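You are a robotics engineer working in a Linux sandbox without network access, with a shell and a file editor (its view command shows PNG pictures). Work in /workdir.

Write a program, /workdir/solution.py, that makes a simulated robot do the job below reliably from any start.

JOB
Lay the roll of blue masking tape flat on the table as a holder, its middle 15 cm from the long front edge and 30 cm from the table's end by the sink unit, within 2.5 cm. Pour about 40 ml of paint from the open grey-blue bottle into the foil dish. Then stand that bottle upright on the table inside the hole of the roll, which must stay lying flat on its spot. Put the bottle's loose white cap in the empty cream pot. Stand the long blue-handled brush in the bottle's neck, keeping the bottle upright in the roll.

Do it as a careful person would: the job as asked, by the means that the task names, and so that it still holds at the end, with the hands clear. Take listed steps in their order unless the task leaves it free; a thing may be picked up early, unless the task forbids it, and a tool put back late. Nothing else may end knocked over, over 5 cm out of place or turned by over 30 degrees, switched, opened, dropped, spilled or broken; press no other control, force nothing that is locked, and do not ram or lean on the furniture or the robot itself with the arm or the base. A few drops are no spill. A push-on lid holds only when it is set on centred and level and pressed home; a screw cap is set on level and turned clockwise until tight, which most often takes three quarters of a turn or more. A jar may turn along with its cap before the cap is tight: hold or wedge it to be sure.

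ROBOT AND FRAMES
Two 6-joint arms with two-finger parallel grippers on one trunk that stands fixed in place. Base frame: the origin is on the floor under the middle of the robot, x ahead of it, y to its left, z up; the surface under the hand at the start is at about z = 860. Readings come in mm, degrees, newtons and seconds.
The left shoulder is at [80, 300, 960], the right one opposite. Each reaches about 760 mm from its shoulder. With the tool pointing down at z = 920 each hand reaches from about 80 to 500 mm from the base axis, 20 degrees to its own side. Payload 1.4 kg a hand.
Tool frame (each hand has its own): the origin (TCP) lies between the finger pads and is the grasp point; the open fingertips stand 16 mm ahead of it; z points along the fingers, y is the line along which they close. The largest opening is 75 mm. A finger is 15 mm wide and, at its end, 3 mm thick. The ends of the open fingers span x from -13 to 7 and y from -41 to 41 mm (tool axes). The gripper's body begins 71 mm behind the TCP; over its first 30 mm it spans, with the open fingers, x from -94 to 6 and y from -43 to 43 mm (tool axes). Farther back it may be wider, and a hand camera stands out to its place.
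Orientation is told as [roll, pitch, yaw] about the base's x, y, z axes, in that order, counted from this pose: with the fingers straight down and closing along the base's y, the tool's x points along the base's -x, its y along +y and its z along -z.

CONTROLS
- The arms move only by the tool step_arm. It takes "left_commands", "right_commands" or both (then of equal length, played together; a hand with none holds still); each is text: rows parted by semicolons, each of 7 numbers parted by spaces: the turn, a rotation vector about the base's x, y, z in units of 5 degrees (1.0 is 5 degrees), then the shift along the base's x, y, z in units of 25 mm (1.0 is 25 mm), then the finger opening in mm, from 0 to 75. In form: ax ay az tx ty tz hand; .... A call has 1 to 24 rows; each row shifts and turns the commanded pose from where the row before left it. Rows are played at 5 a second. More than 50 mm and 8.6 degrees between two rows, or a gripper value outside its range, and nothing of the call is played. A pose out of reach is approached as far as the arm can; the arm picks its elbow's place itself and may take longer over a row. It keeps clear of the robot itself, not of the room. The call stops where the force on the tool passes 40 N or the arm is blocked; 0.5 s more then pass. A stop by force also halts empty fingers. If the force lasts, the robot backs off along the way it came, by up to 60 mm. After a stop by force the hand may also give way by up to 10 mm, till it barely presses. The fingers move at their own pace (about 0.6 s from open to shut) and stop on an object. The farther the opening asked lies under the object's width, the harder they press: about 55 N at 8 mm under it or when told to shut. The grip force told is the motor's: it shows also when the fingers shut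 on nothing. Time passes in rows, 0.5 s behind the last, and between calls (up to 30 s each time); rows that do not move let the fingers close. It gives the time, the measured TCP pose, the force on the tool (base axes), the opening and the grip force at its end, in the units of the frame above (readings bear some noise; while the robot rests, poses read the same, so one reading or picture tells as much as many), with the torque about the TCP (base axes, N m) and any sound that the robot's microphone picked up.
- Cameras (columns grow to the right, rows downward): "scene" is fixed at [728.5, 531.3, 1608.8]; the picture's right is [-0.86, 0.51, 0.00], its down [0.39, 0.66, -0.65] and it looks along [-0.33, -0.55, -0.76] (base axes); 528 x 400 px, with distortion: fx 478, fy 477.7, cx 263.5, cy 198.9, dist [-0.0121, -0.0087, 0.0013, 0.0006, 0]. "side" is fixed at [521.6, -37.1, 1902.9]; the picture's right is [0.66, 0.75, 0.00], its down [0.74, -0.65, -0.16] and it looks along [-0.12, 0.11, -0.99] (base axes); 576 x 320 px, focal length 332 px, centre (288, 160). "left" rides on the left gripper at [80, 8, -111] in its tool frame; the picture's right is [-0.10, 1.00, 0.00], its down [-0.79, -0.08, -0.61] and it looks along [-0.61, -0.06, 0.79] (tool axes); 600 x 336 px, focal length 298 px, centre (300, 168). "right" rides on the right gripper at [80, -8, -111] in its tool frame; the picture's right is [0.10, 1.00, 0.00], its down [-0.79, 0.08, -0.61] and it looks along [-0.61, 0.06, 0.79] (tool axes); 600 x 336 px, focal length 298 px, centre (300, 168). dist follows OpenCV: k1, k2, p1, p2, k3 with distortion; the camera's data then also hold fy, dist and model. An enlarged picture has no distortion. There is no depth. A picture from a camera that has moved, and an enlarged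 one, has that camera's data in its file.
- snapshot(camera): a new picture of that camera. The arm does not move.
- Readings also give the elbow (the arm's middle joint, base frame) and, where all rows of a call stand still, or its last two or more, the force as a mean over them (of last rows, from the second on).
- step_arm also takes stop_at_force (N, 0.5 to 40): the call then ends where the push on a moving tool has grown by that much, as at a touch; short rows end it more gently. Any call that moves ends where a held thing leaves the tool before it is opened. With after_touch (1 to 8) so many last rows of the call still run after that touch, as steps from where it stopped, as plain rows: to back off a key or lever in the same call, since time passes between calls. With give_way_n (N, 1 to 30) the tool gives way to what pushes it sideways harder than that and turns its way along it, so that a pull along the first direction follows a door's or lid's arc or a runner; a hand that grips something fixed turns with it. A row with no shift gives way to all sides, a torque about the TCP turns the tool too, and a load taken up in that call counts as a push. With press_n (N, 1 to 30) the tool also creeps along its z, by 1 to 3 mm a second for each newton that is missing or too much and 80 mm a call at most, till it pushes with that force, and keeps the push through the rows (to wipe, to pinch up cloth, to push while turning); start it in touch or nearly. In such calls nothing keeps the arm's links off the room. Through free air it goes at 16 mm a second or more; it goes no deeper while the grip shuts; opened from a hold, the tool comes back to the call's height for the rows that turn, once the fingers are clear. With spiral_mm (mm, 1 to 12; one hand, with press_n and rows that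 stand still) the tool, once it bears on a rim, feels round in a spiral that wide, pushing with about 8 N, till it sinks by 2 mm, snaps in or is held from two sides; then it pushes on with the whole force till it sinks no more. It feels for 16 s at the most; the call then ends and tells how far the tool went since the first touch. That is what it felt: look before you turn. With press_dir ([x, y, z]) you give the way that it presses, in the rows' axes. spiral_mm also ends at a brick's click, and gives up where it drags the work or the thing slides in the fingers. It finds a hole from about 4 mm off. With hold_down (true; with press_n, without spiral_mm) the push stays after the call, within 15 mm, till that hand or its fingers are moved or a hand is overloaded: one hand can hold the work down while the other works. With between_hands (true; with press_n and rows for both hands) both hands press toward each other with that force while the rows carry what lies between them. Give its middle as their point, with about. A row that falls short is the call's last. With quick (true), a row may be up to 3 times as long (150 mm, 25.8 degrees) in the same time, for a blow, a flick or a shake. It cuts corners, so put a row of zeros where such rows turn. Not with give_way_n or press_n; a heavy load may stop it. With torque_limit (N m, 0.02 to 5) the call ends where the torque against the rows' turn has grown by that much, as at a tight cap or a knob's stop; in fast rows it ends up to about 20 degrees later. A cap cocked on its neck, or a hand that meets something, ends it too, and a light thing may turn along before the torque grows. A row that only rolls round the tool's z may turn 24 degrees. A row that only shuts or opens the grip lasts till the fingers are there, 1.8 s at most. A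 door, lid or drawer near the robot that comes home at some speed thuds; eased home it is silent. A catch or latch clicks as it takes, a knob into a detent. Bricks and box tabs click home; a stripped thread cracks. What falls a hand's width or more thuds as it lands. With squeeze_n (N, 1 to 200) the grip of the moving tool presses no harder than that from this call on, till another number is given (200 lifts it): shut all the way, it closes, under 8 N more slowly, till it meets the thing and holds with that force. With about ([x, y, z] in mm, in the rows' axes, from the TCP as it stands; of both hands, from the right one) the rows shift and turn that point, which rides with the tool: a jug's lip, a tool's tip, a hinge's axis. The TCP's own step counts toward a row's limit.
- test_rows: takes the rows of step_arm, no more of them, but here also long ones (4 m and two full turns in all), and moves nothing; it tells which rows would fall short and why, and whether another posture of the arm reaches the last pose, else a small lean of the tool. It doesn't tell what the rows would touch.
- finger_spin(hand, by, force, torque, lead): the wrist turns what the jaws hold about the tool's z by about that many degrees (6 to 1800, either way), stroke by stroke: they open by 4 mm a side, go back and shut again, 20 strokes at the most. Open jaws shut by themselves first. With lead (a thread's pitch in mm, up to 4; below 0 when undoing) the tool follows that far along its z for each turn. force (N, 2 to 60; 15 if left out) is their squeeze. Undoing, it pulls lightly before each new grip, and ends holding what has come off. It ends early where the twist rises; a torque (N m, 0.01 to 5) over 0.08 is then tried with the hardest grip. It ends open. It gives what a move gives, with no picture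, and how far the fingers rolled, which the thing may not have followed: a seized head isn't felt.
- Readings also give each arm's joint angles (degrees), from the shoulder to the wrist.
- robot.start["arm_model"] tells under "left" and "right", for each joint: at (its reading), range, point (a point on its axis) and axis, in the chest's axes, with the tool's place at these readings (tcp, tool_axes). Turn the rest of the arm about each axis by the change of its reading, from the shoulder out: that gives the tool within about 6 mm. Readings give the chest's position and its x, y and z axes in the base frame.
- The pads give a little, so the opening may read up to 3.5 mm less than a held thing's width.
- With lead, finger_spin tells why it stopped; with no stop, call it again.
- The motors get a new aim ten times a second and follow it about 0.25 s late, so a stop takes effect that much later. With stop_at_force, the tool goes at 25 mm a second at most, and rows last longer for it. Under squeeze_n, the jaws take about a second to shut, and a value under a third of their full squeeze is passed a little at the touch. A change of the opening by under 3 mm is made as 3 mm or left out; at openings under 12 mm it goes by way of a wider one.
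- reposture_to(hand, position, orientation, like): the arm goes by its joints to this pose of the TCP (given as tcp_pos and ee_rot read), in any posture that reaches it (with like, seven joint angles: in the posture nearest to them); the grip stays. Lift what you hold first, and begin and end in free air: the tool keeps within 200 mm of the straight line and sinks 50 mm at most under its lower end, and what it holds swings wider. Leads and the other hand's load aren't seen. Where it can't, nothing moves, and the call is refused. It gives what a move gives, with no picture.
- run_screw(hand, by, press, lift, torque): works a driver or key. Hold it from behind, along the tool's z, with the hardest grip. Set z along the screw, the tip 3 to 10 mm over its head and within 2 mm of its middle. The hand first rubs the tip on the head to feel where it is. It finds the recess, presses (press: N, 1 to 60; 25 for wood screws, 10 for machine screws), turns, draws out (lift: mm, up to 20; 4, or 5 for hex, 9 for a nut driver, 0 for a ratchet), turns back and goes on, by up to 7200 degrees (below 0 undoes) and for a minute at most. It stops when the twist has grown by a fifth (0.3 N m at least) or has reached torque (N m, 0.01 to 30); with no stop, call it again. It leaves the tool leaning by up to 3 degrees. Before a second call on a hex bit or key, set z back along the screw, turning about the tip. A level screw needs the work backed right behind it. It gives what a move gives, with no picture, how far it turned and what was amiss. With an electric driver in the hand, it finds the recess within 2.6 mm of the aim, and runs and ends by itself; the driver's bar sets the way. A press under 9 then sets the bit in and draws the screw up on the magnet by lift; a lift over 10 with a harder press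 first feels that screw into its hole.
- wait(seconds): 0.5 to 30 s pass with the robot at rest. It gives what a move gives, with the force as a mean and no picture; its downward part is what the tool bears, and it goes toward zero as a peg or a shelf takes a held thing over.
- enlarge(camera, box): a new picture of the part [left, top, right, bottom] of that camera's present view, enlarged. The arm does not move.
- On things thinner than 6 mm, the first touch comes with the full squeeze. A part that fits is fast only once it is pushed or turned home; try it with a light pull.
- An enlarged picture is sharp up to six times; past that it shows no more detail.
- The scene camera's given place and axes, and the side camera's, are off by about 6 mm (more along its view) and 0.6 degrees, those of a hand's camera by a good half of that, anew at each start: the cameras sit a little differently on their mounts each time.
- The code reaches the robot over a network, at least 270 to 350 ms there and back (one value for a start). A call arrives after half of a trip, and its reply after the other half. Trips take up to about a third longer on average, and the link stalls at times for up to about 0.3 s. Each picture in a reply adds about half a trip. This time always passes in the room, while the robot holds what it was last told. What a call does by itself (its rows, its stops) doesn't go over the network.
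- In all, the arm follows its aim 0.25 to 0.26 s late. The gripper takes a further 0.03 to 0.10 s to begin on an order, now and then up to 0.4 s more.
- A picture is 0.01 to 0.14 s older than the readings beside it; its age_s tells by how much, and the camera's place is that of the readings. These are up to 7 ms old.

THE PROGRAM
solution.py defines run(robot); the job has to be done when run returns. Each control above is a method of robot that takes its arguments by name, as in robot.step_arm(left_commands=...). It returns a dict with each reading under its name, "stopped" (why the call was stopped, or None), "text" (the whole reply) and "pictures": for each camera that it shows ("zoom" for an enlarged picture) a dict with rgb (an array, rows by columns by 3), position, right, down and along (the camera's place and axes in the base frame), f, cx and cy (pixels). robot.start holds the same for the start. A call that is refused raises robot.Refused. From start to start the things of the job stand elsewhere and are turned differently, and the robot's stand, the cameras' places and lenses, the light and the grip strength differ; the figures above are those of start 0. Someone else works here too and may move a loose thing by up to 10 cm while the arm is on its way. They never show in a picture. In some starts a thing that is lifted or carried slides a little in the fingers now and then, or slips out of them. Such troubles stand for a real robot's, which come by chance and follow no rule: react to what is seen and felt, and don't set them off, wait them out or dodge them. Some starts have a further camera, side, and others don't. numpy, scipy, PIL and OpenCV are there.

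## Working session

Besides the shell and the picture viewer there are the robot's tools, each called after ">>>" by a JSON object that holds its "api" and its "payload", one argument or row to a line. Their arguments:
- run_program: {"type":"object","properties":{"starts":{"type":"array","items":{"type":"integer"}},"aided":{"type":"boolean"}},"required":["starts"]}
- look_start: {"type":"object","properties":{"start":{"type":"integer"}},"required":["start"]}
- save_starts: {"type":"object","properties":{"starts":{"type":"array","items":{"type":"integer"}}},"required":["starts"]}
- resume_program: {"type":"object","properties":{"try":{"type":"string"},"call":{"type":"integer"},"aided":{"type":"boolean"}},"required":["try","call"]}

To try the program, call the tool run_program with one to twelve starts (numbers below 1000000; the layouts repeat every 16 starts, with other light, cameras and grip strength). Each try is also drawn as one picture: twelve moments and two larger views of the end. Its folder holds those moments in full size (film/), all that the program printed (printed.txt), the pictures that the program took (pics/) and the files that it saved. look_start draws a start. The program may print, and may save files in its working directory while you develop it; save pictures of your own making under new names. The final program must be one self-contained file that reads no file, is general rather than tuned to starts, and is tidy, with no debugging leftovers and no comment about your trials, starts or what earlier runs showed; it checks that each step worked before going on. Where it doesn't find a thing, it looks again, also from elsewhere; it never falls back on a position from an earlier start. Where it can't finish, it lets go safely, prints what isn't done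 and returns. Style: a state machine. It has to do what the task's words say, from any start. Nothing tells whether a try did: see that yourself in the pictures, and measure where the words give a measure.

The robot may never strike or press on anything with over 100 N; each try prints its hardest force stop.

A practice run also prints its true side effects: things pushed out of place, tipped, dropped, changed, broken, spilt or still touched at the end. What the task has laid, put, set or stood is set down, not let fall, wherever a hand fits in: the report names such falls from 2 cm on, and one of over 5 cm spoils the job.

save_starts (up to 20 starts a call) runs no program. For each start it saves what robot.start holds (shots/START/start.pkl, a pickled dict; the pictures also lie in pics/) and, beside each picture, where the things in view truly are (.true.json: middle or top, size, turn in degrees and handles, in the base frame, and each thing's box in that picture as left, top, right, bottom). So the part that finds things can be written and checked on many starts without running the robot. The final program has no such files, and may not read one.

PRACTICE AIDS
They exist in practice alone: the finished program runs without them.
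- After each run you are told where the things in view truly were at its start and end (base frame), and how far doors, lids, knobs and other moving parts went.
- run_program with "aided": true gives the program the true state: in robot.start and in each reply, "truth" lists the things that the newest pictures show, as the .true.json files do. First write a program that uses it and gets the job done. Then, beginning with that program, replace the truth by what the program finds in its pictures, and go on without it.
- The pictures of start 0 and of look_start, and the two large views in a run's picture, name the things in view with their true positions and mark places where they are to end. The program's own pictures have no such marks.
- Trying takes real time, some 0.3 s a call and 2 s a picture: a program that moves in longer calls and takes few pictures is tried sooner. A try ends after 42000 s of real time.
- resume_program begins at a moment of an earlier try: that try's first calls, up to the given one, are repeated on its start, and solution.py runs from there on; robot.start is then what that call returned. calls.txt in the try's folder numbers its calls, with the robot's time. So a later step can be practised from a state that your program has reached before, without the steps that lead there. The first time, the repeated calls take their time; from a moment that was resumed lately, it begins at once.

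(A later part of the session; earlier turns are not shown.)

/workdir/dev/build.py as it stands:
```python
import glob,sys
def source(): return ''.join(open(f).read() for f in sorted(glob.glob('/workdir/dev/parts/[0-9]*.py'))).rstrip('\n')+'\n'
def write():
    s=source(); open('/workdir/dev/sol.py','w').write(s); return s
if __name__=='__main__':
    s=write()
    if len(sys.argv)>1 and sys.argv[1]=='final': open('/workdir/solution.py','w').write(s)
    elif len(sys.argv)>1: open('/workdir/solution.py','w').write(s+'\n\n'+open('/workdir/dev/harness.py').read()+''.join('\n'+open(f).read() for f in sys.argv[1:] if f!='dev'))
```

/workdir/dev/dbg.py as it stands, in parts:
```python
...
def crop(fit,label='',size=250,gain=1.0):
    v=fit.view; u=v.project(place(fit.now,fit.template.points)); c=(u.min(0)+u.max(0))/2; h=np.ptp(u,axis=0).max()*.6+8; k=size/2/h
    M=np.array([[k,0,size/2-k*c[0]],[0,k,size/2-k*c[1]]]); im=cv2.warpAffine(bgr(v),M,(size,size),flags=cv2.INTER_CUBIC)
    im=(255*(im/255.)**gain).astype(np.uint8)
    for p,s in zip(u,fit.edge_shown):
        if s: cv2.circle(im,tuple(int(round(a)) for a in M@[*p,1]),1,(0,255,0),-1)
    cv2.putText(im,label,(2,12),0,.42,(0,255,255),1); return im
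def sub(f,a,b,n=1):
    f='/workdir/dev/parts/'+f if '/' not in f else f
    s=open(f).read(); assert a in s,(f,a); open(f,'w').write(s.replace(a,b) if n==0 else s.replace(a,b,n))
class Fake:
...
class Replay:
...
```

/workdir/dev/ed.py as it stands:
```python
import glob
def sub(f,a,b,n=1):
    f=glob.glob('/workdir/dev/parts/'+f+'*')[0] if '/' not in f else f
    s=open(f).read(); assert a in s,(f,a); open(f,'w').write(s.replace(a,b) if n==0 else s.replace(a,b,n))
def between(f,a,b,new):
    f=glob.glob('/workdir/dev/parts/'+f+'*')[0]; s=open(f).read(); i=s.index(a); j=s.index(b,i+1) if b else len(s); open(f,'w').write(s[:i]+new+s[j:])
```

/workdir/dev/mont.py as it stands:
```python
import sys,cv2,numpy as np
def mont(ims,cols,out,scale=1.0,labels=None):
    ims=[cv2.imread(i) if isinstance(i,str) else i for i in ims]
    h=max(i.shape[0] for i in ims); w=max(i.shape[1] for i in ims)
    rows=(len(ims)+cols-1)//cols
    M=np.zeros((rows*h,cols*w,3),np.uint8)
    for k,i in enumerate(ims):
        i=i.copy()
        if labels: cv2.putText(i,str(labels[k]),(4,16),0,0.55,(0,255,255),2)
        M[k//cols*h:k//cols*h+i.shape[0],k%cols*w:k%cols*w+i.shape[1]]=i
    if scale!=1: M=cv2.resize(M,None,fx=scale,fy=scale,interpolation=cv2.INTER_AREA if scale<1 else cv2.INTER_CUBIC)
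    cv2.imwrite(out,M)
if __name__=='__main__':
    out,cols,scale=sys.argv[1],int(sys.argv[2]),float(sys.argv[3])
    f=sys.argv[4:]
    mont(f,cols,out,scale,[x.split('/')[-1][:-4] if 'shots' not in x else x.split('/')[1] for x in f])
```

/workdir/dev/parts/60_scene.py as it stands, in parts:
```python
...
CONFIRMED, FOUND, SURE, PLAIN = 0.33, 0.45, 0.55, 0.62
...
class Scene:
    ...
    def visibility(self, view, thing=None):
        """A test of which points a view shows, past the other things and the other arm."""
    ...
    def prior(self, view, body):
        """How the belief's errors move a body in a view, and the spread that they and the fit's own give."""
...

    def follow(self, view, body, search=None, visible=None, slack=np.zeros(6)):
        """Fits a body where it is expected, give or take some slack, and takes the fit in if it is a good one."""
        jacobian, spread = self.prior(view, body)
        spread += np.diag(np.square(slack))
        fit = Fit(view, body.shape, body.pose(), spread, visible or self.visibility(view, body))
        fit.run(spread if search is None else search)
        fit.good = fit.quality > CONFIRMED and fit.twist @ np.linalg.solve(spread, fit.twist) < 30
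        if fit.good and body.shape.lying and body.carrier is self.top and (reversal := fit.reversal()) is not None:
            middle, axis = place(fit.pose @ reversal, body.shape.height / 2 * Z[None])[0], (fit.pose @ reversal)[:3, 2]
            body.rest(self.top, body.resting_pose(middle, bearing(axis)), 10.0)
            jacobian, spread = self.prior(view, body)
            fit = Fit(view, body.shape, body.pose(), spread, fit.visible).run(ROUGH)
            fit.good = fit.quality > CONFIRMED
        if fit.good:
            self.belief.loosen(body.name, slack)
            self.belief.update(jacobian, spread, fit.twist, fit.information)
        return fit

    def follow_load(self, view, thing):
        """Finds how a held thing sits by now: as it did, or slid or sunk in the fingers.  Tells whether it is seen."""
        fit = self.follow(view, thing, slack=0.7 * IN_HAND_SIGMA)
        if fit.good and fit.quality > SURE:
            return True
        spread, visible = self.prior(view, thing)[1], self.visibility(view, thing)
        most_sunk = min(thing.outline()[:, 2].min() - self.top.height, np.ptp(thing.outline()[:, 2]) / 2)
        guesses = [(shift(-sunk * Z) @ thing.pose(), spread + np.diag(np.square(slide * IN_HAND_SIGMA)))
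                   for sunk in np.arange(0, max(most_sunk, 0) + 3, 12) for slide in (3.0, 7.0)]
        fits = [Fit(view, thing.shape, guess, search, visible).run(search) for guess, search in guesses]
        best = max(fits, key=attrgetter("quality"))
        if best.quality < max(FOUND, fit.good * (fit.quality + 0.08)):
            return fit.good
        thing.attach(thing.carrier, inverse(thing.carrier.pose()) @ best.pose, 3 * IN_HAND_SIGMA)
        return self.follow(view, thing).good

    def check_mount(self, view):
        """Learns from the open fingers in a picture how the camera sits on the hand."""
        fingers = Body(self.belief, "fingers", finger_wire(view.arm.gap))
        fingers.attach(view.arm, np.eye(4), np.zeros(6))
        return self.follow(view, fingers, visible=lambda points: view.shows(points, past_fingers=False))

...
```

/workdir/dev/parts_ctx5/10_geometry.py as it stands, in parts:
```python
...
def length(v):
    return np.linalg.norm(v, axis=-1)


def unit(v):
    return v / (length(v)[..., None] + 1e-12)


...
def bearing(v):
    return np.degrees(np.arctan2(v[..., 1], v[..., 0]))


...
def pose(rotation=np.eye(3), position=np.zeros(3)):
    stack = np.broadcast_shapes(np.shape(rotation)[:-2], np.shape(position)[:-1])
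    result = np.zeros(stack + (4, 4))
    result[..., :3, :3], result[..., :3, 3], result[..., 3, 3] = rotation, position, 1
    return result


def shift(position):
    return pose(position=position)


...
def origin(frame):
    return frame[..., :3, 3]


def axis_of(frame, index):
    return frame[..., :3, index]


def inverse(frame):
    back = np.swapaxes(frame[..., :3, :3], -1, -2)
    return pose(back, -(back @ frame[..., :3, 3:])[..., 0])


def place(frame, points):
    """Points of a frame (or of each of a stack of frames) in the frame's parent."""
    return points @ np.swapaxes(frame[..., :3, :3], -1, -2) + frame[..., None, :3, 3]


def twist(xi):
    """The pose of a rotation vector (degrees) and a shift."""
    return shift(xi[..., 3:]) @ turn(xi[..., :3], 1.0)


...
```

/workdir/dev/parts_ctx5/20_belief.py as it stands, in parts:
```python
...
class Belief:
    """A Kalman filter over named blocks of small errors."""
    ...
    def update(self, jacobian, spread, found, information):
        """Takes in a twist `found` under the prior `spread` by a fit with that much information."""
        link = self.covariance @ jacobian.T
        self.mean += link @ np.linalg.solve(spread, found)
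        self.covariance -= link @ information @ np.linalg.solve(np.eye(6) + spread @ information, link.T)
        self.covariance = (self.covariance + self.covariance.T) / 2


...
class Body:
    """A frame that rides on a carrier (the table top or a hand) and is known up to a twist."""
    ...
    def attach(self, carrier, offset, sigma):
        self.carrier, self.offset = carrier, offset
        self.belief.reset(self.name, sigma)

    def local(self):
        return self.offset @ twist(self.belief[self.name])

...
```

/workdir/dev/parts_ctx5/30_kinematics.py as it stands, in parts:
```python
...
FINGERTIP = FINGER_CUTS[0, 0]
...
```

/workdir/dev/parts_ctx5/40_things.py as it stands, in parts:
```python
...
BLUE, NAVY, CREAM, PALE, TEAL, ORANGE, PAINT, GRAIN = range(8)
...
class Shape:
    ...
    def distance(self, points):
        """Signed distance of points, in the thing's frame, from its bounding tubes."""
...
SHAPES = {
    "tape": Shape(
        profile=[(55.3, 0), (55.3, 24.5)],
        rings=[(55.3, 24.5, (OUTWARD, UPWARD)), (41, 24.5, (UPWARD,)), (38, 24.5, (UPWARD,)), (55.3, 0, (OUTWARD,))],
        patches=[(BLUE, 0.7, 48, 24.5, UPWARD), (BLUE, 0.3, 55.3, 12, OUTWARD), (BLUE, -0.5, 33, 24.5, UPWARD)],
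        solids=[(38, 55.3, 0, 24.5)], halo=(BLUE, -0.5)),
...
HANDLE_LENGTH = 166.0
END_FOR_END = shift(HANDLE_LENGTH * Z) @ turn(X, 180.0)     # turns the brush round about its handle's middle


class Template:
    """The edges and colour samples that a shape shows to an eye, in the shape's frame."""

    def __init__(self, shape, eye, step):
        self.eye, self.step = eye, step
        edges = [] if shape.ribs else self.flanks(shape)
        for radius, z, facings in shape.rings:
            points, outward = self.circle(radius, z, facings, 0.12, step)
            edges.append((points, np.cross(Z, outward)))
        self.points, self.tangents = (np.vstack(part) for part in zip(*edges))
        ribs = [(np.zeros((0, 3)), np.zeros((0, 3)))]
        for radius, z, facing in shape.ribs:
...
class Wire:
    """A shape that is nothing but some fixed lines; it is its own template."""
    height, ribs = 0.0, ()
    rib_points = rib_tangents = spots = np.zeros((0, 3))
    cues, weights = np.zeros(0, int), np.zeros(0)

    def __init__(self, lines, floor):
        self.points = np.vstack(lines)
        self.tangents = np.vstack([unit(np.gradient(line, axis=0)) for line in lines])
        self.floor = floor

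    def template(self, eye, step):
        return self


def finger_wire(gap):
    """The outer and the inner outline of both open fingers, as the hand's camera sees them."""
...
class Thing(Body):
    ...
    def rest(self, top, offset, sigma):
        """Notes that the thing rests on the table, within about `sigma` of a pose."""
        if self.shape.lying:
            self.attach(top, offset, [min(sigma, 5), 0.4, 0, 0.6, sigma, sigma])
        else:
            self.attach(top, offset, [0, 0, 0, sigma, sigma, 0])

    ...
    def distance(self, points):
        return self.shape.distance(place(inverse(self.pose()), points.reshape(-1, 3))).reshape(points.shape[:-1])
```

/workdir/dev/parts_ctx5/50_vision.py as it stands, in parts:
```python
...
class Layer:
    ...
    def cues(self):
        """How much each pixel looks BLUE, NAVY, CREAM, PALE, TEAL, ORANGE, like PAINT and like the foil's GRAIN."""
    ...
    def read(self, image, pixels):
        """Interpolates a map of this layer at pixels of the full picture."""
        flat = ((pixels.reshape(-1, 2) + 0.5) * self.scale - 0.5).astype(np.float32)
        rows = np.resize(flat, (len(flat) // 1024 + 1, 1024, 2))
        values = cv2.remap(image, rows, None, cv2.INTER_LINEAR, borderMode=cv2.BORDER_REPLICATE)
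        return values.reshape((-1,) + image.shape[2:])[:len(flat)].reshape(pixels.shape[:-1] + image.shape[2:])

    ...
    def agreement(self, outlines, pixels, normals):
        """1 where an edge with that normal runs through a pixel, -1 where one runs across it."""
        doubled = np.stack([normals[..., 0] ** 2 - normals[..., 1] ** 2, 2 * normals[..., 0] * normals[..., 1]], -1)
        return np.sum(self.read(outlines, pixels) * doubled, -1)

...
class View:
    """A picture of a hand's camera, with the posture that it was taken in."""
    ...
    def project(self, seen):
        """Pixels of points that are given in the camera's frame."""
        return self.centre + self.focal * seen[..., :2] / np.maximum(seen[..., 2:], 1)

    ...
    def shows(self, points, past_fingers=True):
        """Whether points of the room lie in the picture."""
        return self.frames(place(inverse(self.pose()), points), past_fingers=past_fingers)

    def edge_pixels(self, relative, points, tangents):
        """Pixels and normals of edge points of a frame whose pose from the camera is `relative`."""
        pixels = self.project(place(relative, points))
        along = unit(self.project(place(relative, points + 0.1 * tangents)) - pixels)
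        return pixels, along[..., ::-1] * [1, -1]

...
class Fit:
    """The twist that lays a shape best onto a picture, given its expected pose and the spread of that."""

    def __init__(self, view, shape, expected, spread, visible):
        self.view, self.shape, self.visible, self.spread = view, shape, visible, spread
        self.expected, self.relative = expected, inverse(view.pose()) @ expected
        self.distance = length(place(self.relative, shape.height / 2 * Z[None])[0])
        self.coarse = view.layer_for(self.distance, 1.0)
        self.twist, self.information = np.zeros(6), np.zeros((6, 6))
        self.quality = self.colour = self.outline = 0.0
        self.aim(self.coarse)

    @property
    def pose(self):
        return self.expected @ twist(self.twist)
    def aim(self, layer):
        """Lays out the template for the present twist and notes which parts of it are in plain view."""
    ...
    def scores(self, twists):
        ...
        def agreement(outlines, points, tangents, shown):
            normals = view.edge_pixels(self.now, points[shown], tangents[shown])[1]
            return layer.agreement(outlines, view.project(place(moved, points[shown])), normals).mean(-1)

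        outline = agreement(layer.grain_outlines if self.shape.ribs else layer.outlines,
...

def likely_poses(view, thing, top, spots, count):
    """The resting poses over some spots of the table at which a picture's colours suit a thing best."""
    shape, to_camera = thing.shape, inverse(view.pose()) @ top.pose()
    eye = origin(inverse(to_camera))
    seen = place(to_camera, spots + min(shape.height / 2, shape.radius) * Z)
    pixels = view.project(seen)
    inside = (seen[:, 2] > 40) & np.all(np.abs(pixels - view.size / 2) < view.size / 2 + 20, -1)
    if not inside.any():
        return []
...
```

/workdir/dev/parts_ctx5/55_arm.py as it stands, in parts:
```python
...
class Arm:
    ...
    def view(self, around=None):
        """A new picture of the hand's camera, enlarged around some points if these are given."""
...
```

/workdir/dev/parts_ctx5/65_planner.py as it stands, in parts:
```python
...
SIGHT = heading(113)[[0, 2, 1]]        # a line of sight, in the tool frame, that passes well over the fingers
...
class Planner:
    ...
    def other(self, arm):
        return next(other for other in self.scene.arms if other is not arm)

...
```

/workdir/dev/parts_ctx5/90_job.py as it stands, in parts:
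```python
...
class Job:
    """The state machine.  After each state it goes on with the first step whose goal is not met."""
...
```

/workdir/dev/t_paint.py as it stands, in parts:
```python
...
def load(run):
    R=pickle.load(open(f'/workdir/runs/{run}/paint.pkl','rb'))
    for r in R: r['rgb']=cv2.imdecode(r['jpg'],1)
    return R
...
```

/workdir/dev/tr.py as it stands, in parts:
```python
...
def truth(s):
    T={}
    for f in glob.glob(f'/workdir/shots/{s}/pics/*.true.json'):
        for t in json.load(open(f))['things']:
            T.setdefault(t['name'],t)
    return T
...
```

```bash
cd /workdir/dev && cp parts_ctx5/60_scene.py parts/ && python - <<'EOF'
from ed import *
sub('60','''            self.belief.update(jacobian, spread, fit.twist, fit.information)
        return fit
''','''            self.belief.update(jacobian, spread, fit.twist, fit.information)
            if body.shape.lying and body.carrier is self.top:
                self.check_direction(view, body)
        return fit

    def check_direction(self, view, brush):
        """Takes the lying brush end for end if the blue of its handle plainly tapers the other way."""
        heights, shifts = np.arange(-120, 346, 2.0), np.arange(-90, 91, 2.0)
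        across = np.arange(-8, 8.1, 0.5)[:, None] * unit(np.cross(Z, origin(inverse(brush.pose()) @ view.pose())))
        strip, layer = place(brush.pose(), (heights[:, None, None] * Z + across).reshape(-1, 3)), view.layer(1)
        blue = layer.read(layer.cues[..., BLUE], view.project(place(inverse(view.pose()), strip)))
        widths = 0.5 * blue.reshape(len(heights), -1).sum(1)
        plain = self.visibility(view, brush)(strip).reshape(len(heights), -1)[:, 8:-8].all(1) & (widths < 15)
        along = heights[plain] - shifts[:, None]
        same, turned = (handle_misfit(z, widths[plain]) for z in (along, HANDLE_LENGTH - along))
        if turned.min() < min(same.min(), same[np.abs(shifts) <= 10].min() - 200):
            brush.rest(self.top, brush.local() @ shift(shifts[turned.argmin()] * Z) @ END_FOR_END, 8.0)
''')
sub('40','''about its handle's middle

''','''about its handle's middle


def handle_misfit(heights, widths):
    """For each row of heights along the brush, how badly its handle explains some widths that are seen blurred."""
    radii, stations = np.transpose([point for point in SHAPES["brush"].profile if point[1] <= HANDLE_LENGTH])
    due = 2 * np.interp(heights, stations, radii, left=0, right=0)
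    terms, firmness = np.stack([due, due > 0], -2), np.array([2000.0, 2.0])
    normal = terms @ np.swapaxes(terms, -1, -2) + np.diag(firmness)
    gain_and_blur = np.linalg.solve(normal, terms @ (widths - due)[..., None])
    misses = np.sum(gain_and_blur * terms, -2) + due - widths
    return np.minimum(misses ** 2, 16).sum(-1) + gain_and_blur[..., 0] ** 2 @ firmness

''')
sub('40','''    height, ribs = 0.0, ()
''','''    height, ribs, lying = 0.0, (), False
''')
EOF
cat > t_dir.py <<'EOF'
from dbg import *
import io,contextlib
f=Scene.check_direction
for run in sys.argv[1:]:
    R=Replay(run); out=[]
    for t in R.start.get('truth') or []: R.truth[t['name']]=t
    def g(self,view,b):
        b0=bearing(axis_of(b.pose(),2)); t0=time.time(); f(self,view,b); b1=bearing(axis_of(b.pose(),2)); t=R.truth['art brush']
        out.append(f"{R.i}:{'FLIP' if abs((b1-b0+180)%360-180)>90 else ''}{length(b.middle-t['centre']):.0f}")
    Scene.check_direction=g
    try:
        with contextlib.redirect_stdout(io.StringIO()): Job(R).run()
    except Done as e: out.append(str(e)[:30])
    print(run,' '.join(out),flush=True)
EOF
time python t_dir.py '020*195' '020*206' '020*193'
```

```text
020*195 24:FLIP22 24:14 24:15 26:7 diverged at 32: snapshot ['cam
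020*206 24:FLIP10 24:3 24:7 26:7 54:6 81:6 diverged at 152: enlarge ['cam
020*193 42:27 42:19 42:19 42:20 42:19 42:19 44:19 71:20 74:20 189:21 190:21 223:21 225:20 229:19 252:8 255:9 259:9
real	1m4.629s
user	1m17.684s
sys	0m0.859s
```

```bash
cd /workdir/dev && python - <<'EOF'
from ed import *
sub('60','''        best = max(fits, key=attrgetter("quality"))
        if best.quality < max(FOUND, fit.good * (fit.quality + 0.08)):
''','''        pads = place(thing.carrier.pose(), np.arange(-12, FINGERTIP + 1, 4)[:, None] * Z)
        best = max(fits, key=lambda guess: guess.quality * (thing.shape.distance(place(inverse(guess.pose), pads)).min() < 4))
        if best.quality < max(FOUND, fit.good * (fit.quality + 0.08)):
''')
EOF
grep -n "attrgetter\|FINGERTIP =" parts/*.py; cat t_fing.py | head -40; ls ../shots | head -50; ls ../runs | wc -l
```

```text
parts/10_geometry.py:14:from operator import attrgetter, itemgetter
parts/30_kinematics.py:12:FINGERTIP = FINGER_CUTS[0, 0]
parts/65_planner.py:31:best_of = partial(max, key=attrgetter("score"), default=NO_PLAN)
from dbg import *
G=[]; View.past_fingers=lambda s,g: np.ones(s.rgb.shape[:2],bool)
for d in sorted(glob.glob('/workdir/runs/007_*')):
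    D=pickle.load(open(d+'/log.pkl','rb')); st=D['start']
    for h in('left','right'):
        a=Arm(Fake(st),h,Belief()); g=[(View(st['pictures'][h],a),a.gap)]
        for l in D['log']:
            if 0: a.note(l['state']); g.append((View(l['pic'],a),a.gap))
        G.append((a.camera.offset,g))
for d in sorted(glob.glob('/workdir/shots/*')):
    st=pickle.load(open(d+'/start.pkl','rb'))
    for h in('left','right'):
        a=Arm(Fake(st),h,Belief()); G.append((a.camera.offset,[(View(st['pictures'][h],a),a.gap)]))
ZO=np.array([15,12,8,4,0,-6,-12,-20,-28,-36.]); TO=np.array([1.8,2.3,3,3.6,4.3,5.5,7,10,13,16.])
ZI=np.array([15,13,10,6,0,-6,-12,-20,-28.]); XI=np.interp(-ZI,[-16,-10,0,11,36],[2,-6,-12,-19,-38]); YI=np.array([0,-.5,-1,-2,-2,-2,-2,-2,-2.]); TZ=[16.]
def tmpl(gap):
    P=[];T=[];W=[];I=[]
    for s in(-1,1):
        L=vector(5,s*(gap/2+TO),ZO); P.append(L);T.append(unit(np.gradient(L,axis=0))); W+=[s*Y]*len(L); I+=list(range(10))
        if gap>30: L=vector(XI,s*(gap/2+YI),ZI); P.append(L);T.append(unit(np.gradient(L,axis=0))); W+=[s*Y]*len(L); I+=list(range(10,19))
        P.append(vector(4,s*(gap/2+np.array([.5,1.])),TZ[0])); T.append(np.array([Y,Y])); W+=[Z,Z]; I+=[19,19]
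    return np.vstack(P),np.vstack(T),np.array(W),np.array(I)
sig=np.array([.35,.35,.35,2.5,2.5,3.5]); xs=[None]*len(G)
for it in range(7):
    for j,(N,g) in enumerate(G):
        rel=lambda x: inverse(N@twist(x))
        if it in(0,2,4):
            u,w,z=grid(np.arange(-8,8.1,.6),np.arange(-8,8.1,.6),np.arange(-8,8.1,2)); tr=np.zeros((len(u),6)); tr[:,3]=u; tr[:,4]=w; tr[:,5]=z; R=rel(tr); s=-.001*(u*u+w*w+z*z/2)
            for v,gap in g:
                P,T,_,_=tmpl(gap); px,n=v.edge_pixels(R,P,T); s=s+v.layer(1).agreement(px,n).mean(1)
            xs[j]=tr[s.argmax()]
        x=xs[j]
        for w in(3,2,2):
            H=np.diag(1/sig**2); b=-x/sig**2
            for v,gap in g:
                P,T,_,_=tmpl(gap); L=v.layer(1); px,n=v.edge_pixels(rel(x),P,T); r,gg=L.edges(L.lab,px,n,w)
                J=np.array([((v.project(place(rel(x+.01*e),P))-px)*n).sum(1)/.01 for e in np.eye(6)]).T
                W=ramp(gg,1,10)/(1+(r/(.3*w))**2); H=H+J.T@(W[:,None]*J); b=b+J.T@(W*r)
            x=x+np.linalg.solve(H,b)
        xs[j]=x
0
1
10
1000
1001
1002
1003
11
12
13
14
15
16
17
18
19
2
20
21
22
23
3
4
5
50004
50005
50006
50007
6
7
8
9
53
```

```bash
cd /workdir/dev && python - <<'EOF'
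from ed import *
between('60','''        fits = [Fit(view, thing.shape, guess, search, visible).run(search) for guess''','''        thing.attach(thing.carrier''','''        fits = [Fit(view, thing.shape, guess, search, visible).run(search) for guess, search in guesses]
        pads = place(thing.carrier.pose(), np.arange(-12, FINGERTIP + 1, 4)[:, None] * Z)
        gripped = [other for other in fits if thing.shape.distance(place(inverse(other.pose), pads)).min() < 4]
        best = max(gripped, key=attrgetter("quality"), default=None)
        if not best or best.quality < max(FOUND, fit.good * (fit.quality + 0.08)):
            return fit.good
''')
EOF
cat > t_mount.py <<'EOF'
from dbg import *
S=[(d.split('/')[-1],pickle.load(open(d+'/start.pkl','rb'))) for d in sorted(glob.glob('/workdir/shots/*'))]
for d in sorted(glob.glob('/workdir/runs/01[0-9]_*')+glob.glob('/workdir/runs/02*')):
    try: S.append((d.split('/')[-1],pickle.load(open(d+'/log.pkl','rb'))['start']))
    except Exception as e: pass
pickle.dump([(n,{k:v for k,v in s.items()}) for n,s in S],open('starts.pkl','wb')); print(len(S))
EOF
python t_mount.py; ls -la starts.pkl
cat > t_mount2.py <<'EOF'
from dbg import *
S=pickle.load(open('starts.pkl','rb')); rows=[]
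for n,st in S:
    for h in('left','right'):
        b=Belief(); a=Arm(Fake(st),h,b); sc=Scene(b,[a]); v=View(st['pictures'][h],a)
        fingers=Body(b,'fingers',finger_wire(a.gap)); fingers.attach(a,np.eye(4),np.zeros(6))
        vis=lambda p:v.shows(p,past_fingers=False)
        J,sp=sc.prior(v,fingers); t0=time.time()
        f0=Fit(v,fingers.shape,fingers.pose(),sp,vis).run(sp); t1=time.time()
        alt=[]
        for dz in(-8,-4,0,4,8):
          for dy in (-3,0,3):
            f=Fit(v,fingers.shape,fingers.pose(),sp,vis); f.twist[3:]=dz*SIGHT+dy*Y; f.aim(f.coarse); f.run(sp/4); alt.append(f)
        f1=max(alt,key=attrgetter('quality'))
        rows.append((f0.quality,f1.quality,length((f0.twist-f1.twist)[3:]),n,h,f0.twist[3:].round(1),f1.twist[3:].round(1),round(f1.twist@np.linalg.solve(sp,f1.twist),1)))
print(t1-t0,time.time()-t1)
for r in sorted(rows,key=lambda r:r[0])[:14]: print(np.round(r[:3],2),*r[3:])
print()
for r in sorted(rows,key=lambda r:-r[2])[:12]: print(np.round(r[:3],2),*r[3:])
print(np.percentile([r[0] for r in rows],[0,5,25,50,100]),np.percentile([r[1] for r in rows],[0,5,25,50,100]))
EOF
time python t_mount2.py
```

```text
66
-rw-r--r-- 1 agent agent 158558536 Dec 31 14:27 starts.pkl
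0.011569023132324219 0.08628535270690918
[ 0.22  0.39 12.45] 019_start189 right [0.3 1.7 7. ] [ 5.8 -1.8 -3.6] 5.3
[ 0.22  0.4  11.22] 020_start195 right [-1.4  4.3  1.7] [ 3.6  1.  -7.8] 6.4
[ 0.3   0.53 14.13] 019_start182 right [2.3 3.9 1.4] [  8.4  -0.4 -10.6] 12.7
[0.32 0.32 0.01] 13 right [-4.1  3.5  3. ] [-4.1  3.5  3. ] 4.4
[0.34 0.34 0.  ] 5 right [-2.4  2.1 -0.2] [-2.4  2.1 -0.2] 1.8
[0.34 0.34 0.  ] 012_start5 right [-2.4  2.1 -0.2] [-2.4  2.1 -0.2] 1.8
[0.34 0.34 0.  ] 017_start5 right [-2.4  2.1 -0.2] [-2.4  2.1 -0.2] 1.8
[0.35 0.54 9.95] 13 left [1.6 5.8 0.6] [ 6.4  3.6 -7.8] 8.9
[0.35 0.35 0.  ] 21 right [-3.5  2.9  2.7] [-3.5  2.9  2.7] 4.2
[0.35 0.35 0.01] 2 right [-3.4  5.3  4.9] [-3.4  5.3  4.9] 8.4
[0.36 0.36 0.  ] 1002 right [ 0.7 -6.4  4.9] [ 0.7 -6.4  4.9] 12.5
[0.36 0.36 0.01] 9 right [-0.2  3.4  4.6] [-0.2  3.4  4.6] 5.0
[0.36 0.36 0.  ] 019_start186 right [-0.9 -3.   5.8] [-0.9 -3.   5.8] 5.6
[ 0.36  0.57 12.57] 020_start200 right [0.9 2.6 4.1] [ 6.2 -0.9 -6.7] 6.6

[ 0.3   0.53 14.13] 019_start182 right [2.3 3.9 1.4] [  8.4  -0.4 -10.6] 12.7
[ 0.36  0.57 12.57] 020_start200 right [0.9 2.6 4.1] [ 6.2 -0.9 -6.7] 6.6
[ 0.22  0.39 12.45] 019_start189 right [0.3 1.7 7. ] [ 5.8 -1.8 -3.6] 5.3
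[ 0.22  0.4  11.22] 020_start195 right [-1.4  4.3  1.7] [ 3.6  1.  -7.8] 6.4
[ 0.51  0.67 10.15] 6 left [-1.9  0.1  2.8] [ 3.6 -1.9 -5.6] 5.3
[ 0.51  0.67 10.15] 015_start6 left [-1.9  0.1  2.8] [ 3.6 -1.9 -5.6] 5.3
[0.35 0.54 9.95] 13 left [1.6 5.8 0.6] [ 6.4  3.6 -7.8] 8.9
[0.54 0.69 6.08] 2 left [ 0.5  2.3 -2.6] [ 3.8  1.  -7.5] 5.3
[0.68 0.68 0.96] 50004 left [ 2.1 -3.3 -4. ] [ 1.8 -3.1 -4.9] 4.8
[0.65 0.65 0.35] 9 left [ 1.2  2.1 -0. ] [ 0.9  2.2 -0.2] 1.2
[0.63 0.63 0.18] 018_start166 left [ 3.2 -2.4  2.1] [ 3.2 -2.3  2. ] 4.4
[0.68 0.68 0.18] 018_start162 left [ 4.   0.  -3.1] [ 3.8  0.1 -3. ] 2.8
[0.22 0.34 0.46 0.58 0.8 ] [0.32 0.36 0.48 0.59 0.8 ]
real	0m14.465s
user	0m14.549s
sys	0m0.216s
```

```bash
cd /workdir/dev && grep -n "SIGHT" parts/*.py | head -3 && cat > t_mount3.py <<'EOF'
from dbg import *
S=pickle.load(open('starts.pkl','rb')); rows=[]
for n,st in S:
    for h in('left','right'):
        b=Belief(); a=Arm(Fake(st),h,b); sc=Scene(b,[a]); v=View(st['pictures'][h],a)
        fingers=Body(b,'fingers',finger_wire(a.gap)); fingers.attach(a,np.eye(4),np.zeros(6))
        vis=lambda p:v.shows(p,past_fingers=False)
        J,sp=sc.prior(v,fingers)
        def best(dzs,dys,s):
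            alt=[]
            for dz in dzs:
              for dy in dys:
                f=Fit(v,fingers.shape,fingers.pose(),sp,vis); f.twist[3:]=dz*SIGHT+dy*Y; f.aim(f.coarse); f.run(s); alt.append(f)
            return max(alt,key=attrgetter('quality'))
        ref=best(range(-14,15,2),(-4,0,4),sp/4)
        rows.append([ref.quality]+[length((ref.twist-f.twist)[3:]) for f in (best((0,),(0,),sp),best((0,-8,8),(0,),sp),best((0,-4,4,-8,8),(0,),sp),best((0,-5,5,-10,10),(0,),sp))]+[ref.twist[3:]@SIGHT])
rows=np.array(rows); print((rows[:,1:5]>2).sum(0)); print(rows[(rows[:,2:5]>2).any(1)]); print(rows[:,-1].mean(),rows[:,-1].std())
EOF
time python t_mount3.py
```

```text
parts/65_planner.py:7:SIGHT = heading(113)[[0, 2, 1]]        # a line of sight, in the tool frame, that passes well over the fingers
parts/65_planner.py:117:        sights = turned[:, :3, :3] @ SIGHT
parts/75_worker.py:77:        return plan.way[0][:3, :3] @ SIGHT
[9 2 2 1]
[[  0.4    2.25   2.25   2.26   2.25  -0.08]
 [  0.53  14.13  14.56  14.56   0.   -13.07]]
0.08840722974260416 4.23688951421511
real	0m51.610s
user	0m51.721s
sys	0m0.176s
```

```bash
cd /workdir/dev && python - <<'EOF'
from ed import *
sub('50','''    """The twist that lays a shape best onto a picture, given its expected pose and the spread of that."""

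    def __init__(self, view, shape, expected, spread, visible):''','''    """The twist that lays a shape best onto a picture, given its expected pose and the spread of that.

    The search for it begins some `depth` behind the expected pose.
    """

    def __init__(self, view, shape, expected, spread, visible, depth=0.0):''')
sub('50','''        self.twist, self.information = np.zeros(6), np.zeros((6, 6))
''','''        self.twist = np.r_[0, 0, 0, -depth * unit(origin(inverse(self.relative)))]
        self.information = np.zeros((6, 6))
''')
sub('50','''            normals = view.edge_pixels(self.now, points[shown], tangents[shown])[1]
            return layer.agreement(outlines, view.project(place(moved, points[shown])), normals).mean(-1)
''','''            normals = view.edge_pixels(self.now, points[shown], tangents[shown])[1]
            return layer.agreement(outlines, view.project(place(moved, points[shown])), normals).mean(-1)
''')
sub('60','''visible=None, slack=np.zeros(6)):''','''visible=None, slack=np.zeros(6), depths=(0,)):''')
sub('60','''        fit = Fit(view, body.shape, body.pose(), spread, visible or self.visibility(view, body))
        fit.run(spread if search is None else search)
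''','''        visible, search = visible or self.visibility(view, body), spread if search is None else search
        fit = best_fit(Fit(view, body.shape, body.pose(), spread, visible, depth).run(search) for depth in depths)
''')
sub('60','''        gripped = [other for other in fits if thing.shape.distance(place(inverse(other.pose), pads)).min() < 4]
        best = max(gripped, key=attrgetter("quality"), default=None)
''','''        best = best_fit(other for other in fits if thing.shape.distance(place(inverse(other.pose), pads)).min() < 4)
''')
sub('60','''        return self.follow(view, fingers, visible=lambda points: view.shows(points, past_fingers=False))''',
'''        self.follow(view, fingers, visible=partial(view.shows, past_fingers=False), depths=(0, -5, 5, -10, 10))''')
sub('50','''def likely_poses(''','''best_fit = partial(max, key=attrgetter("quality"), default=None)


def likely_poses(''')
EOF
grep -n "check_mount" parts/*.py harness.py; cat > t_mount4.py <<'EOF'
from dbg import *
S=pickle.load(open('starts.pkl','rb')); rows=[]; f=Scene.follow; last=[]
def g(*a,**k):
    r=f(*a,**k); last.append(r); return r
Scene.follow=g
for n,st in S:
    for h in('left','right'):
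        b=Belief(); a=Arm(Fake(st),h,b); sc=Scene(b,[a]); v=View(st['pictures'][h],a)
        sc.check_mount(v); r=last[-1]; rows.append((r.quality,r.good,n,h,r.twist[3:].round(1)))
for r in sorted(rows,key=lambda r:r[0])[:8]: print(r)
for r in rows:
    if r[2][-3:] in('182','200','189','195') : print(r)
EOF
python t_mount4.py
```

```text
parts/60_scene.py:108:    def check_mount(self, view):
parts/60_scene.py:170:            self.check_mount(view)
parts/75_worker.py:29:            self.scene.check_mount(View(robot.start["pictures"][arm.side], arm))
(np.float64(0.31919156789006786), np.False_, '13', 'right', array([-4.1,  3.5,  3. ]))
(np.float64(0.3361075492217806), np.True_, '5', 'right', array([-2.4,  2.1, -0.2]))
(np.float64(0.3361075492217806), np.True_, '012_start5', 'right', array([-2.4,  2.1, -0.2]))
(np.float64(0.3361075492217806), np.True_, '017_start5', 'right', array([-2.4,  2.1, -0.2]))
(np.float64(0.34684086461560754), np.True_, '21', 'right', array([-3.5,  2.9,  2.7]))
(np.float64(0.3544699444823365), np.True_, '2', 'right', array([-3.4,  5.3,  4.9]))
(np.float64(0.35754677440569654), np.True_, '1002', 'right', array([ 0.7, -6.4,  5. ]))
(np.float64(0.3593959389937871), np.True_, '9', 'right', array([-0.2,  3.4,  4.6]))
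(np.float64(0.6700182925684879), np.True_, '019_start182', 'left', array([-0.3,  0. ,  1.1]))
(np.float64(0.5288764040309224), np.True_, '019_start182', 'right', array([  8.4,  -0.4, -10.6]))
(np.float64(0.5214913155133587), np.True_, '019_start189', 'left', array([ 2.9, -3.1,  3.2]))
(np.float64(0.3858453975599007), np.True_, '019_start189', 'right', array([ 5.8, -1.8, -3.6]))
(np.float64(0.6030976140992342), np.True_, '020_start195', 'left', array([ 2.8,  2.5, -1.5]))
(np.float64(0.40382429425183136), np.True_, '020_start195', 'right', array([ 3.6,  1. , -7.7]))
(np.float64(0.6588032166904647), np.True_, '020_start200', 'left', array([ 1.3, -1. , -2. ]))
(np.float64(0.5737983631866654), np.True_, '020_start200', 'right', array([ 6.2, -0.9, -6.7]))
```

```bash
cd /workdir/dev && cat > t_mount5.py <<'EOF'
from dbg import *
S=pickle.load(open('starts.pkl','rb')); rows=[]; f=Scene.follow; last=[]
def g(*a,**k):
    r=f(*a,**k); last.append(r); return r
Scene.follow=g
for n,st in S:
    for h in('left','right'):
        b=Belief(); a=Arm(Fake(st),h,b); sc=Scene(b,[a]); v=View(st['pictures'][h],a)
        sc.check_mount(v); rows.append((last[-1],n,h))
rows.sort(key=lambda r:r[0].quality)
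ims=[crop(r,f'{n[-4:]} {h} {r.quality:.2f}',380,0.6)[100:290] for r,n,h in rows[:2]+rows[4:14]]
cv2.imwrite('m1.png',np.vstack([np.hstack(ims[i:i+3]) for i in range(0,12,3)]))
EOF
python t_mount5.py
```

```text
(no output)
```

View /workdir/dev/m1.png

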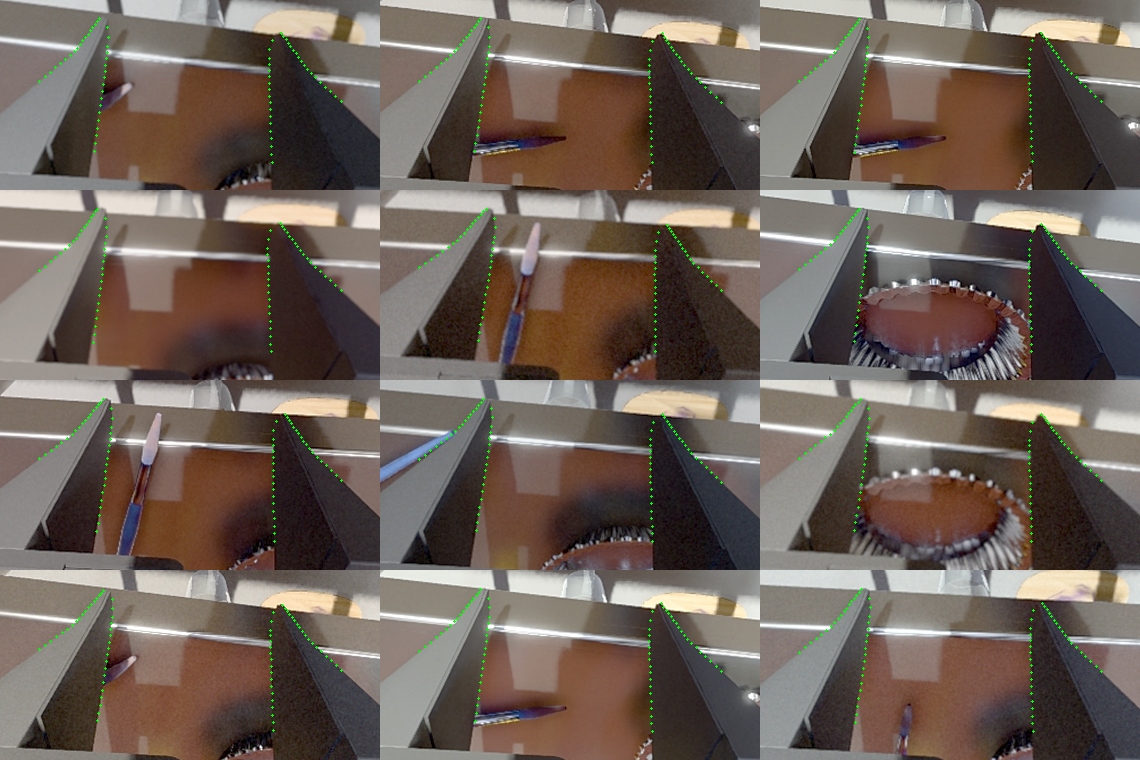

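```bash
cd /workdir/dev && cat harness.py; grep -rl "Warning" ../runs/*/out.txt ../runs/*/printed.txt 2>/dev/null | head; ls ../runs/020_start193; cat t_dose.py; python t_dose.py 020 | cut -c1-700
```

```text
# ---- development harness (not part of the final program) ----
import sys as _sys, pickle as _pickle, time as _time, traceback as _tb
_sys.path.insert(0,'/workdir/dev')
_NAMES={'tape':'masking tape','bottle':'paint bottle','dish':'foil dish','cap':'paint bottle cap','pot':'mixing pot','brush':'art brush'}
class _Proxy:
    def __init__(s,robot): s._r=robot; s.start=robot.start; s.Refused=robot.Refused; s.log=[]; s.truth={}; s.t=0; s.npic=0; s.see(robot.start)
    def see(s,r):
        s.t=r.get('t',s.t)
        for t in r.get('truth',[]) or []: s.truth[t['name']]=t
    def __getattr__(s,name):
        def call(**k):
            w=_time.time(); r=getattr(s._r,name)(**k); r['wall']=_time.time()-w; s.log.append((name,k,r)); s.see(r)
            if r.get('pictures'): s.npic+=1
            if r.get('stopped'): print('   STOPPED call',len(s.log),r['stopped'])
            for l in r.get('text','').split('\n'):
                if 'sound' in l or 'hear' in l: print('   SOUND call',len(s.log),l)
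            return r
        return call
_T0=_time.time(); _P=None; _CROPS=[]; _JOB=None
def _crop(fit,label,size=200):
    v=fit.view; u=v.project(place(fit.now,fit.template.points)); u=np.clip(u,-100,700); c=(u.min(0)+u.max(0))/2; h=np.ptp(u,axis=0).max()*.6+8; k=size/2/h
    M=np.array([[k,0,size/2-k*c[0]],[0,k,size/2-k*c[1]]]); im=cv2.warpAffine(np.ascontiguousarray(v.rgb[...,::-1]),M,(size,size),flags=cv2.INTER_LINEAR)
    for p,sh in zip(u,fit.edge_shown):
        if sh: cv2.circle(im,tuple(int(round(a)) for a in M@[*p,1]),1 if size>300 else 0,(0,255,0) if fit.good else (0,0,255),-1)
    cv2.putText(im,label,(2,12),0,.42,(0,255,255),1); return im
_follow=Scene.follow
def _logged_follow(self,view,body,*a,**k):
    fit=_follow(self,view,body,*a,**k)
    if fit.share>0.2 and _P is not None and not _QUIET[0]:
        m=fit.twist@np.linalg.solve(fit.spread,fit.twist); t=_P.truth.get(_NAMES.get(body.name))
        print(f"      fit p{_P.npic} {view.arm.side[0]} {body.name:7s} {'ok ' if fit.good else 'BAD'} q={fit.quality:.2f} c={fit.colour:.2f} o={fit.outline:.2f} sh={fit.share:.2f} m={m:.1f} d={fit.distance:.0f}",body.middle.round(1),('err',(body.middle-t['centre']).round(1)) if t else '')
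        if body.name not in('fingers','corner'): _CROPS.append(_crop(fit,f'p{_P.npic} {body.name} {fit.quality:.2f} m{m:.0f}'))
    return fit
Scene.follow=_logged_follow
_QUIET=[False]
def _trace(cls,name,show=lambda a,r:'',quiet=False):
    f=getattr(cls,name)
    def g(self,*a,**k):
        t0=_time.process_time(); q=_QUIET[0]; _QUIET[0]=q or quiet
        try: r=f(self,*a,**k)
        finally: _QUIET[0]=q
        if _P is not None: print(f'   [{len(_P.log)} t={_P.t:.0f} w={_time.time()-_T0:.0f}] {name} cpu={_time.process_time()-t0:.1f}',show((self,)+a,r))
        return r
    setattr(cls,name,g)
def _tool(T): return f'at {origin(T).round()} tilt {np.degrees(np.arccos(-T[2,2])):.0f} az {bearing(axis_of(T,2)):.0f}'
_trace(Scene,'survey',lambda a,r:{t.name:t.middle.round().tolist() for t in a[0].others()},True)
_trace(Scene,'find_corner',lambda a,r:origin(a[0].corner.pose()).round() if a[0].corner.known else None,True)
_trace(Scene,'discover',lambda a,r:(a[2].name,r))
_trace(Worker,'travel',lambda a,r:(a[1].side,_tool(a[2]),a[1].q.round().tolist()))
_trace(Worker,'best_grip',lambda a,r:(a[1].name,round(float(r.score),1),r.way and (r.way[0].side,_tool(r.way[1]))))
_trace(Worker,'plan_for',lambda a,r:(round(float(r.score),1),_tool(r.way[-1])))
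_trace(Arm,'settle',lambda a,r:round(float(a[0].miss()),1))
_trace(Arm,'creep',lambda a,r:(origin(a[0].chain.tool(a[0].q))-origin(a[0].chain.tool(a[0].aim))).round(1))
_trace(Arm,'grip',lambda a,r:(a[0].gap,_tool(a[0].pose())))
_trace(Worker,'make_handy',lambda a,r:r)
_trace(Worker,'handy_places',lambda a,r:(len(r[0]),round(float(r[2]),1)))
_trace(Worker,'sits_well',lambda a,r:(r,untwist(inverse(a[0].taken_with)@a[1].grip_pose).round(1)))
_trace(Scene,'shows_cap_in_pot',lambda a,r:r); _trace(Worker,'recover'); _trace(Worker,'put_aside'); _trace(Worker,'find',lambda a,r:a[1].name)
_paint=Scene.paint; _PCROPS=[]
def _logged_paint(self,view):
    r=_paint(self,view); b=self.things['bottle']; a=np.degrees(np.arccos(axis_of(b.pose(),2)[2]))
    print(f'      paint t={_P.t:.1f} angle={a:.1f} ml={r[0]:.1f} share={r[1]:.2f}')
    im=cv2.resize(np.ascontiguousarray(view.rgb[...,::-1]),(300,168),interpolation=cv2.INTER_AREA); cv2.putText(im,f'{a:.0f}deg {r[0]:.1f}ml {r[1]:.2f}',(2,12),0,.45,(0,255,255),1); _PCROPS.append(im)
    _PREC.append(dict(jpg=cv2.imencode('.png',view.rgb)[1],cam=view.pose(),f=view.focal,c=view.centre,dish=self.things['dish'].pose(),ang=a,ml=r[0],share=r[1],t=_P.t))
    return r
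Scene.paint=_logged_paint; _PREC=[]
for _n in ('survey','lay_tape','pour','stand_bottle','stow_cap','stand_brush','inspect'): _trace(Job,_n,lambda a,r:'=======================')
def _save():
    from mont import mont
    for _,_,r in _P.log:
        for p in (r.get('pictures') or {}).values(): p['jpg']=cv2.imencode('.png',p.pop('rgb'))[1]
    _pickle.dump({'start':_P.start,'log':_P.log},open('log.pkl','wb'))
    if _PCROPS:
        c=_PCROPS[:1]+_PCROPS[-19:]; c=c+[c[0]*0]*(-len(c)%5); cv2.imwrite('paint.jpg',np.vstack([np.hstack(c[j:j+5]) for j in range(0,len(c),5)])); _pickle.dump(_PREC,open('paint.pkl','wb'))
    for i in range(0,len(_CROPS),40):
        c=_CROPS[i:i+40]; c=c+[c[0]*0]*(-len(c)%8); cv2.imwrite(f'crops{i//40}.jpg',np.vstack([np.hstack(c[j:j+8]) for j in range(0,len(c),8)]))
def main(robot):
    global _JOB
    _JOB=Job(robot); _JOB.run()
def run(robot):
    global _P
    real=_sys.stdout; _sys.stdout=open('out.txt','w',buffering=1); np.set_printoptions(precision=2,suppress=True,linewidth=200,legacy='1.25' if np.__version__>'2' else False)
    _P=_Proxy(robot)
    try: main(_P)
    except Exception: _tb.print_exc(file=_sys.stdout); print(_tb.format_exc()[-400:],file=real)
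    finally: _save(); _sys.stdout.close(); _sys.stdout=real
    print(''.join(l[:110].rstrip()+'\n' for l in open('out.txt') if not l.startswith(' '))[-500:]+(f'ml={_JOB.dose.amount:.1f}' if _JOB else ''))
../runs/018_start160/printed.txt
../runs/018_start161/printed.txt
../runs/018_start168/printed.txt
calls.txt
crops0.jpg
crops1.jpg
crops2.jpg
crops3.jpg
film
film.png
log.pkl
out.txt
paint.jpg
paint.pkl
pics
printed.txt
solution.py
import sys,re,glob; sys.path.insert(0,'.')
import numpy as np, sol
for f in sorted(glob.glob('../runs/'+sys.argv[1]+'*/out.txt')):
    rows=[tuple(map(float,m)) for m in re.findall(r'angle=([\d.]+) ml=([\d.]+)',open(f).read())]
    if not rows: continue
    d=sol.Dose(); out=[]
    for a,m in rows:
        d.note(m,a>46)
        if m>1: out.append(f'{m}({d.amount:.0f})')
        if a>46 and d.next_angle(a) is None: out.append('STOP'); break
    print(f.split('/')[2],' '.join(out[-9:]),'| then',[m for a,m in rows[len(d.flows)-3:]])
020_start192 4.1(4) 9.4(9) 14.4(14) 17.7(18) 21.5(22) 24.0(24) 33.8(34) STOP | then [37.6, 37.6]
020_start193 6.4(6) 11.7(12) 15.7(16) 18.2(18) 20.7(21) 26.0(26) 28.4(28) 31.9(32) STOP | then [48.1, 47.4]
020_start194 9.9(10) 21.7(22) 30.2(30) STOP | then [31.8, 32.1]
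020_start195 2.1(2) 9.5(10) 15.2(15) 18.1(18) 21.0(21) 25.5(26) 32.6(33) STOP | then [41.5, 41.5]
020_start196 11.7(12) 23.6(24) STOP | then [32.3, 32.9]
020_start197 12.4(12) 31.7(32) STOP | then [42.1, 42.1]
020_start198 3.2(3) 9.7(10) 13.6(14) 17.3(17) 20.6(21) 22.0(22) 29.2(29) STOP | then [32.1, 32.1]
020_start200 6.8(7) 11.1(11) 14.5(14) 17.0(17) 19.5(20) 26.0(26) 28.4(28) 31.0(31) 31.1(31) | then []
020_start202 7.0(7) 18.1(18) 24.1(24) 26.9(27) 36.6(37) STOP | then [40.2, 40.2]
020_start203 6.6(7) 15.8(16) 20.9(21) 28.1(28) STOP | then [31.2, 31.0]
020_start206 11.8(12) 27.0(27) STOP | then [43.8, 43.1]
020_start207 1.1(1) 1.2(1) 1.1(1) 1.6(2) 15.0(15) 34.7(35) STOP | then [50.2, 50.2]
```

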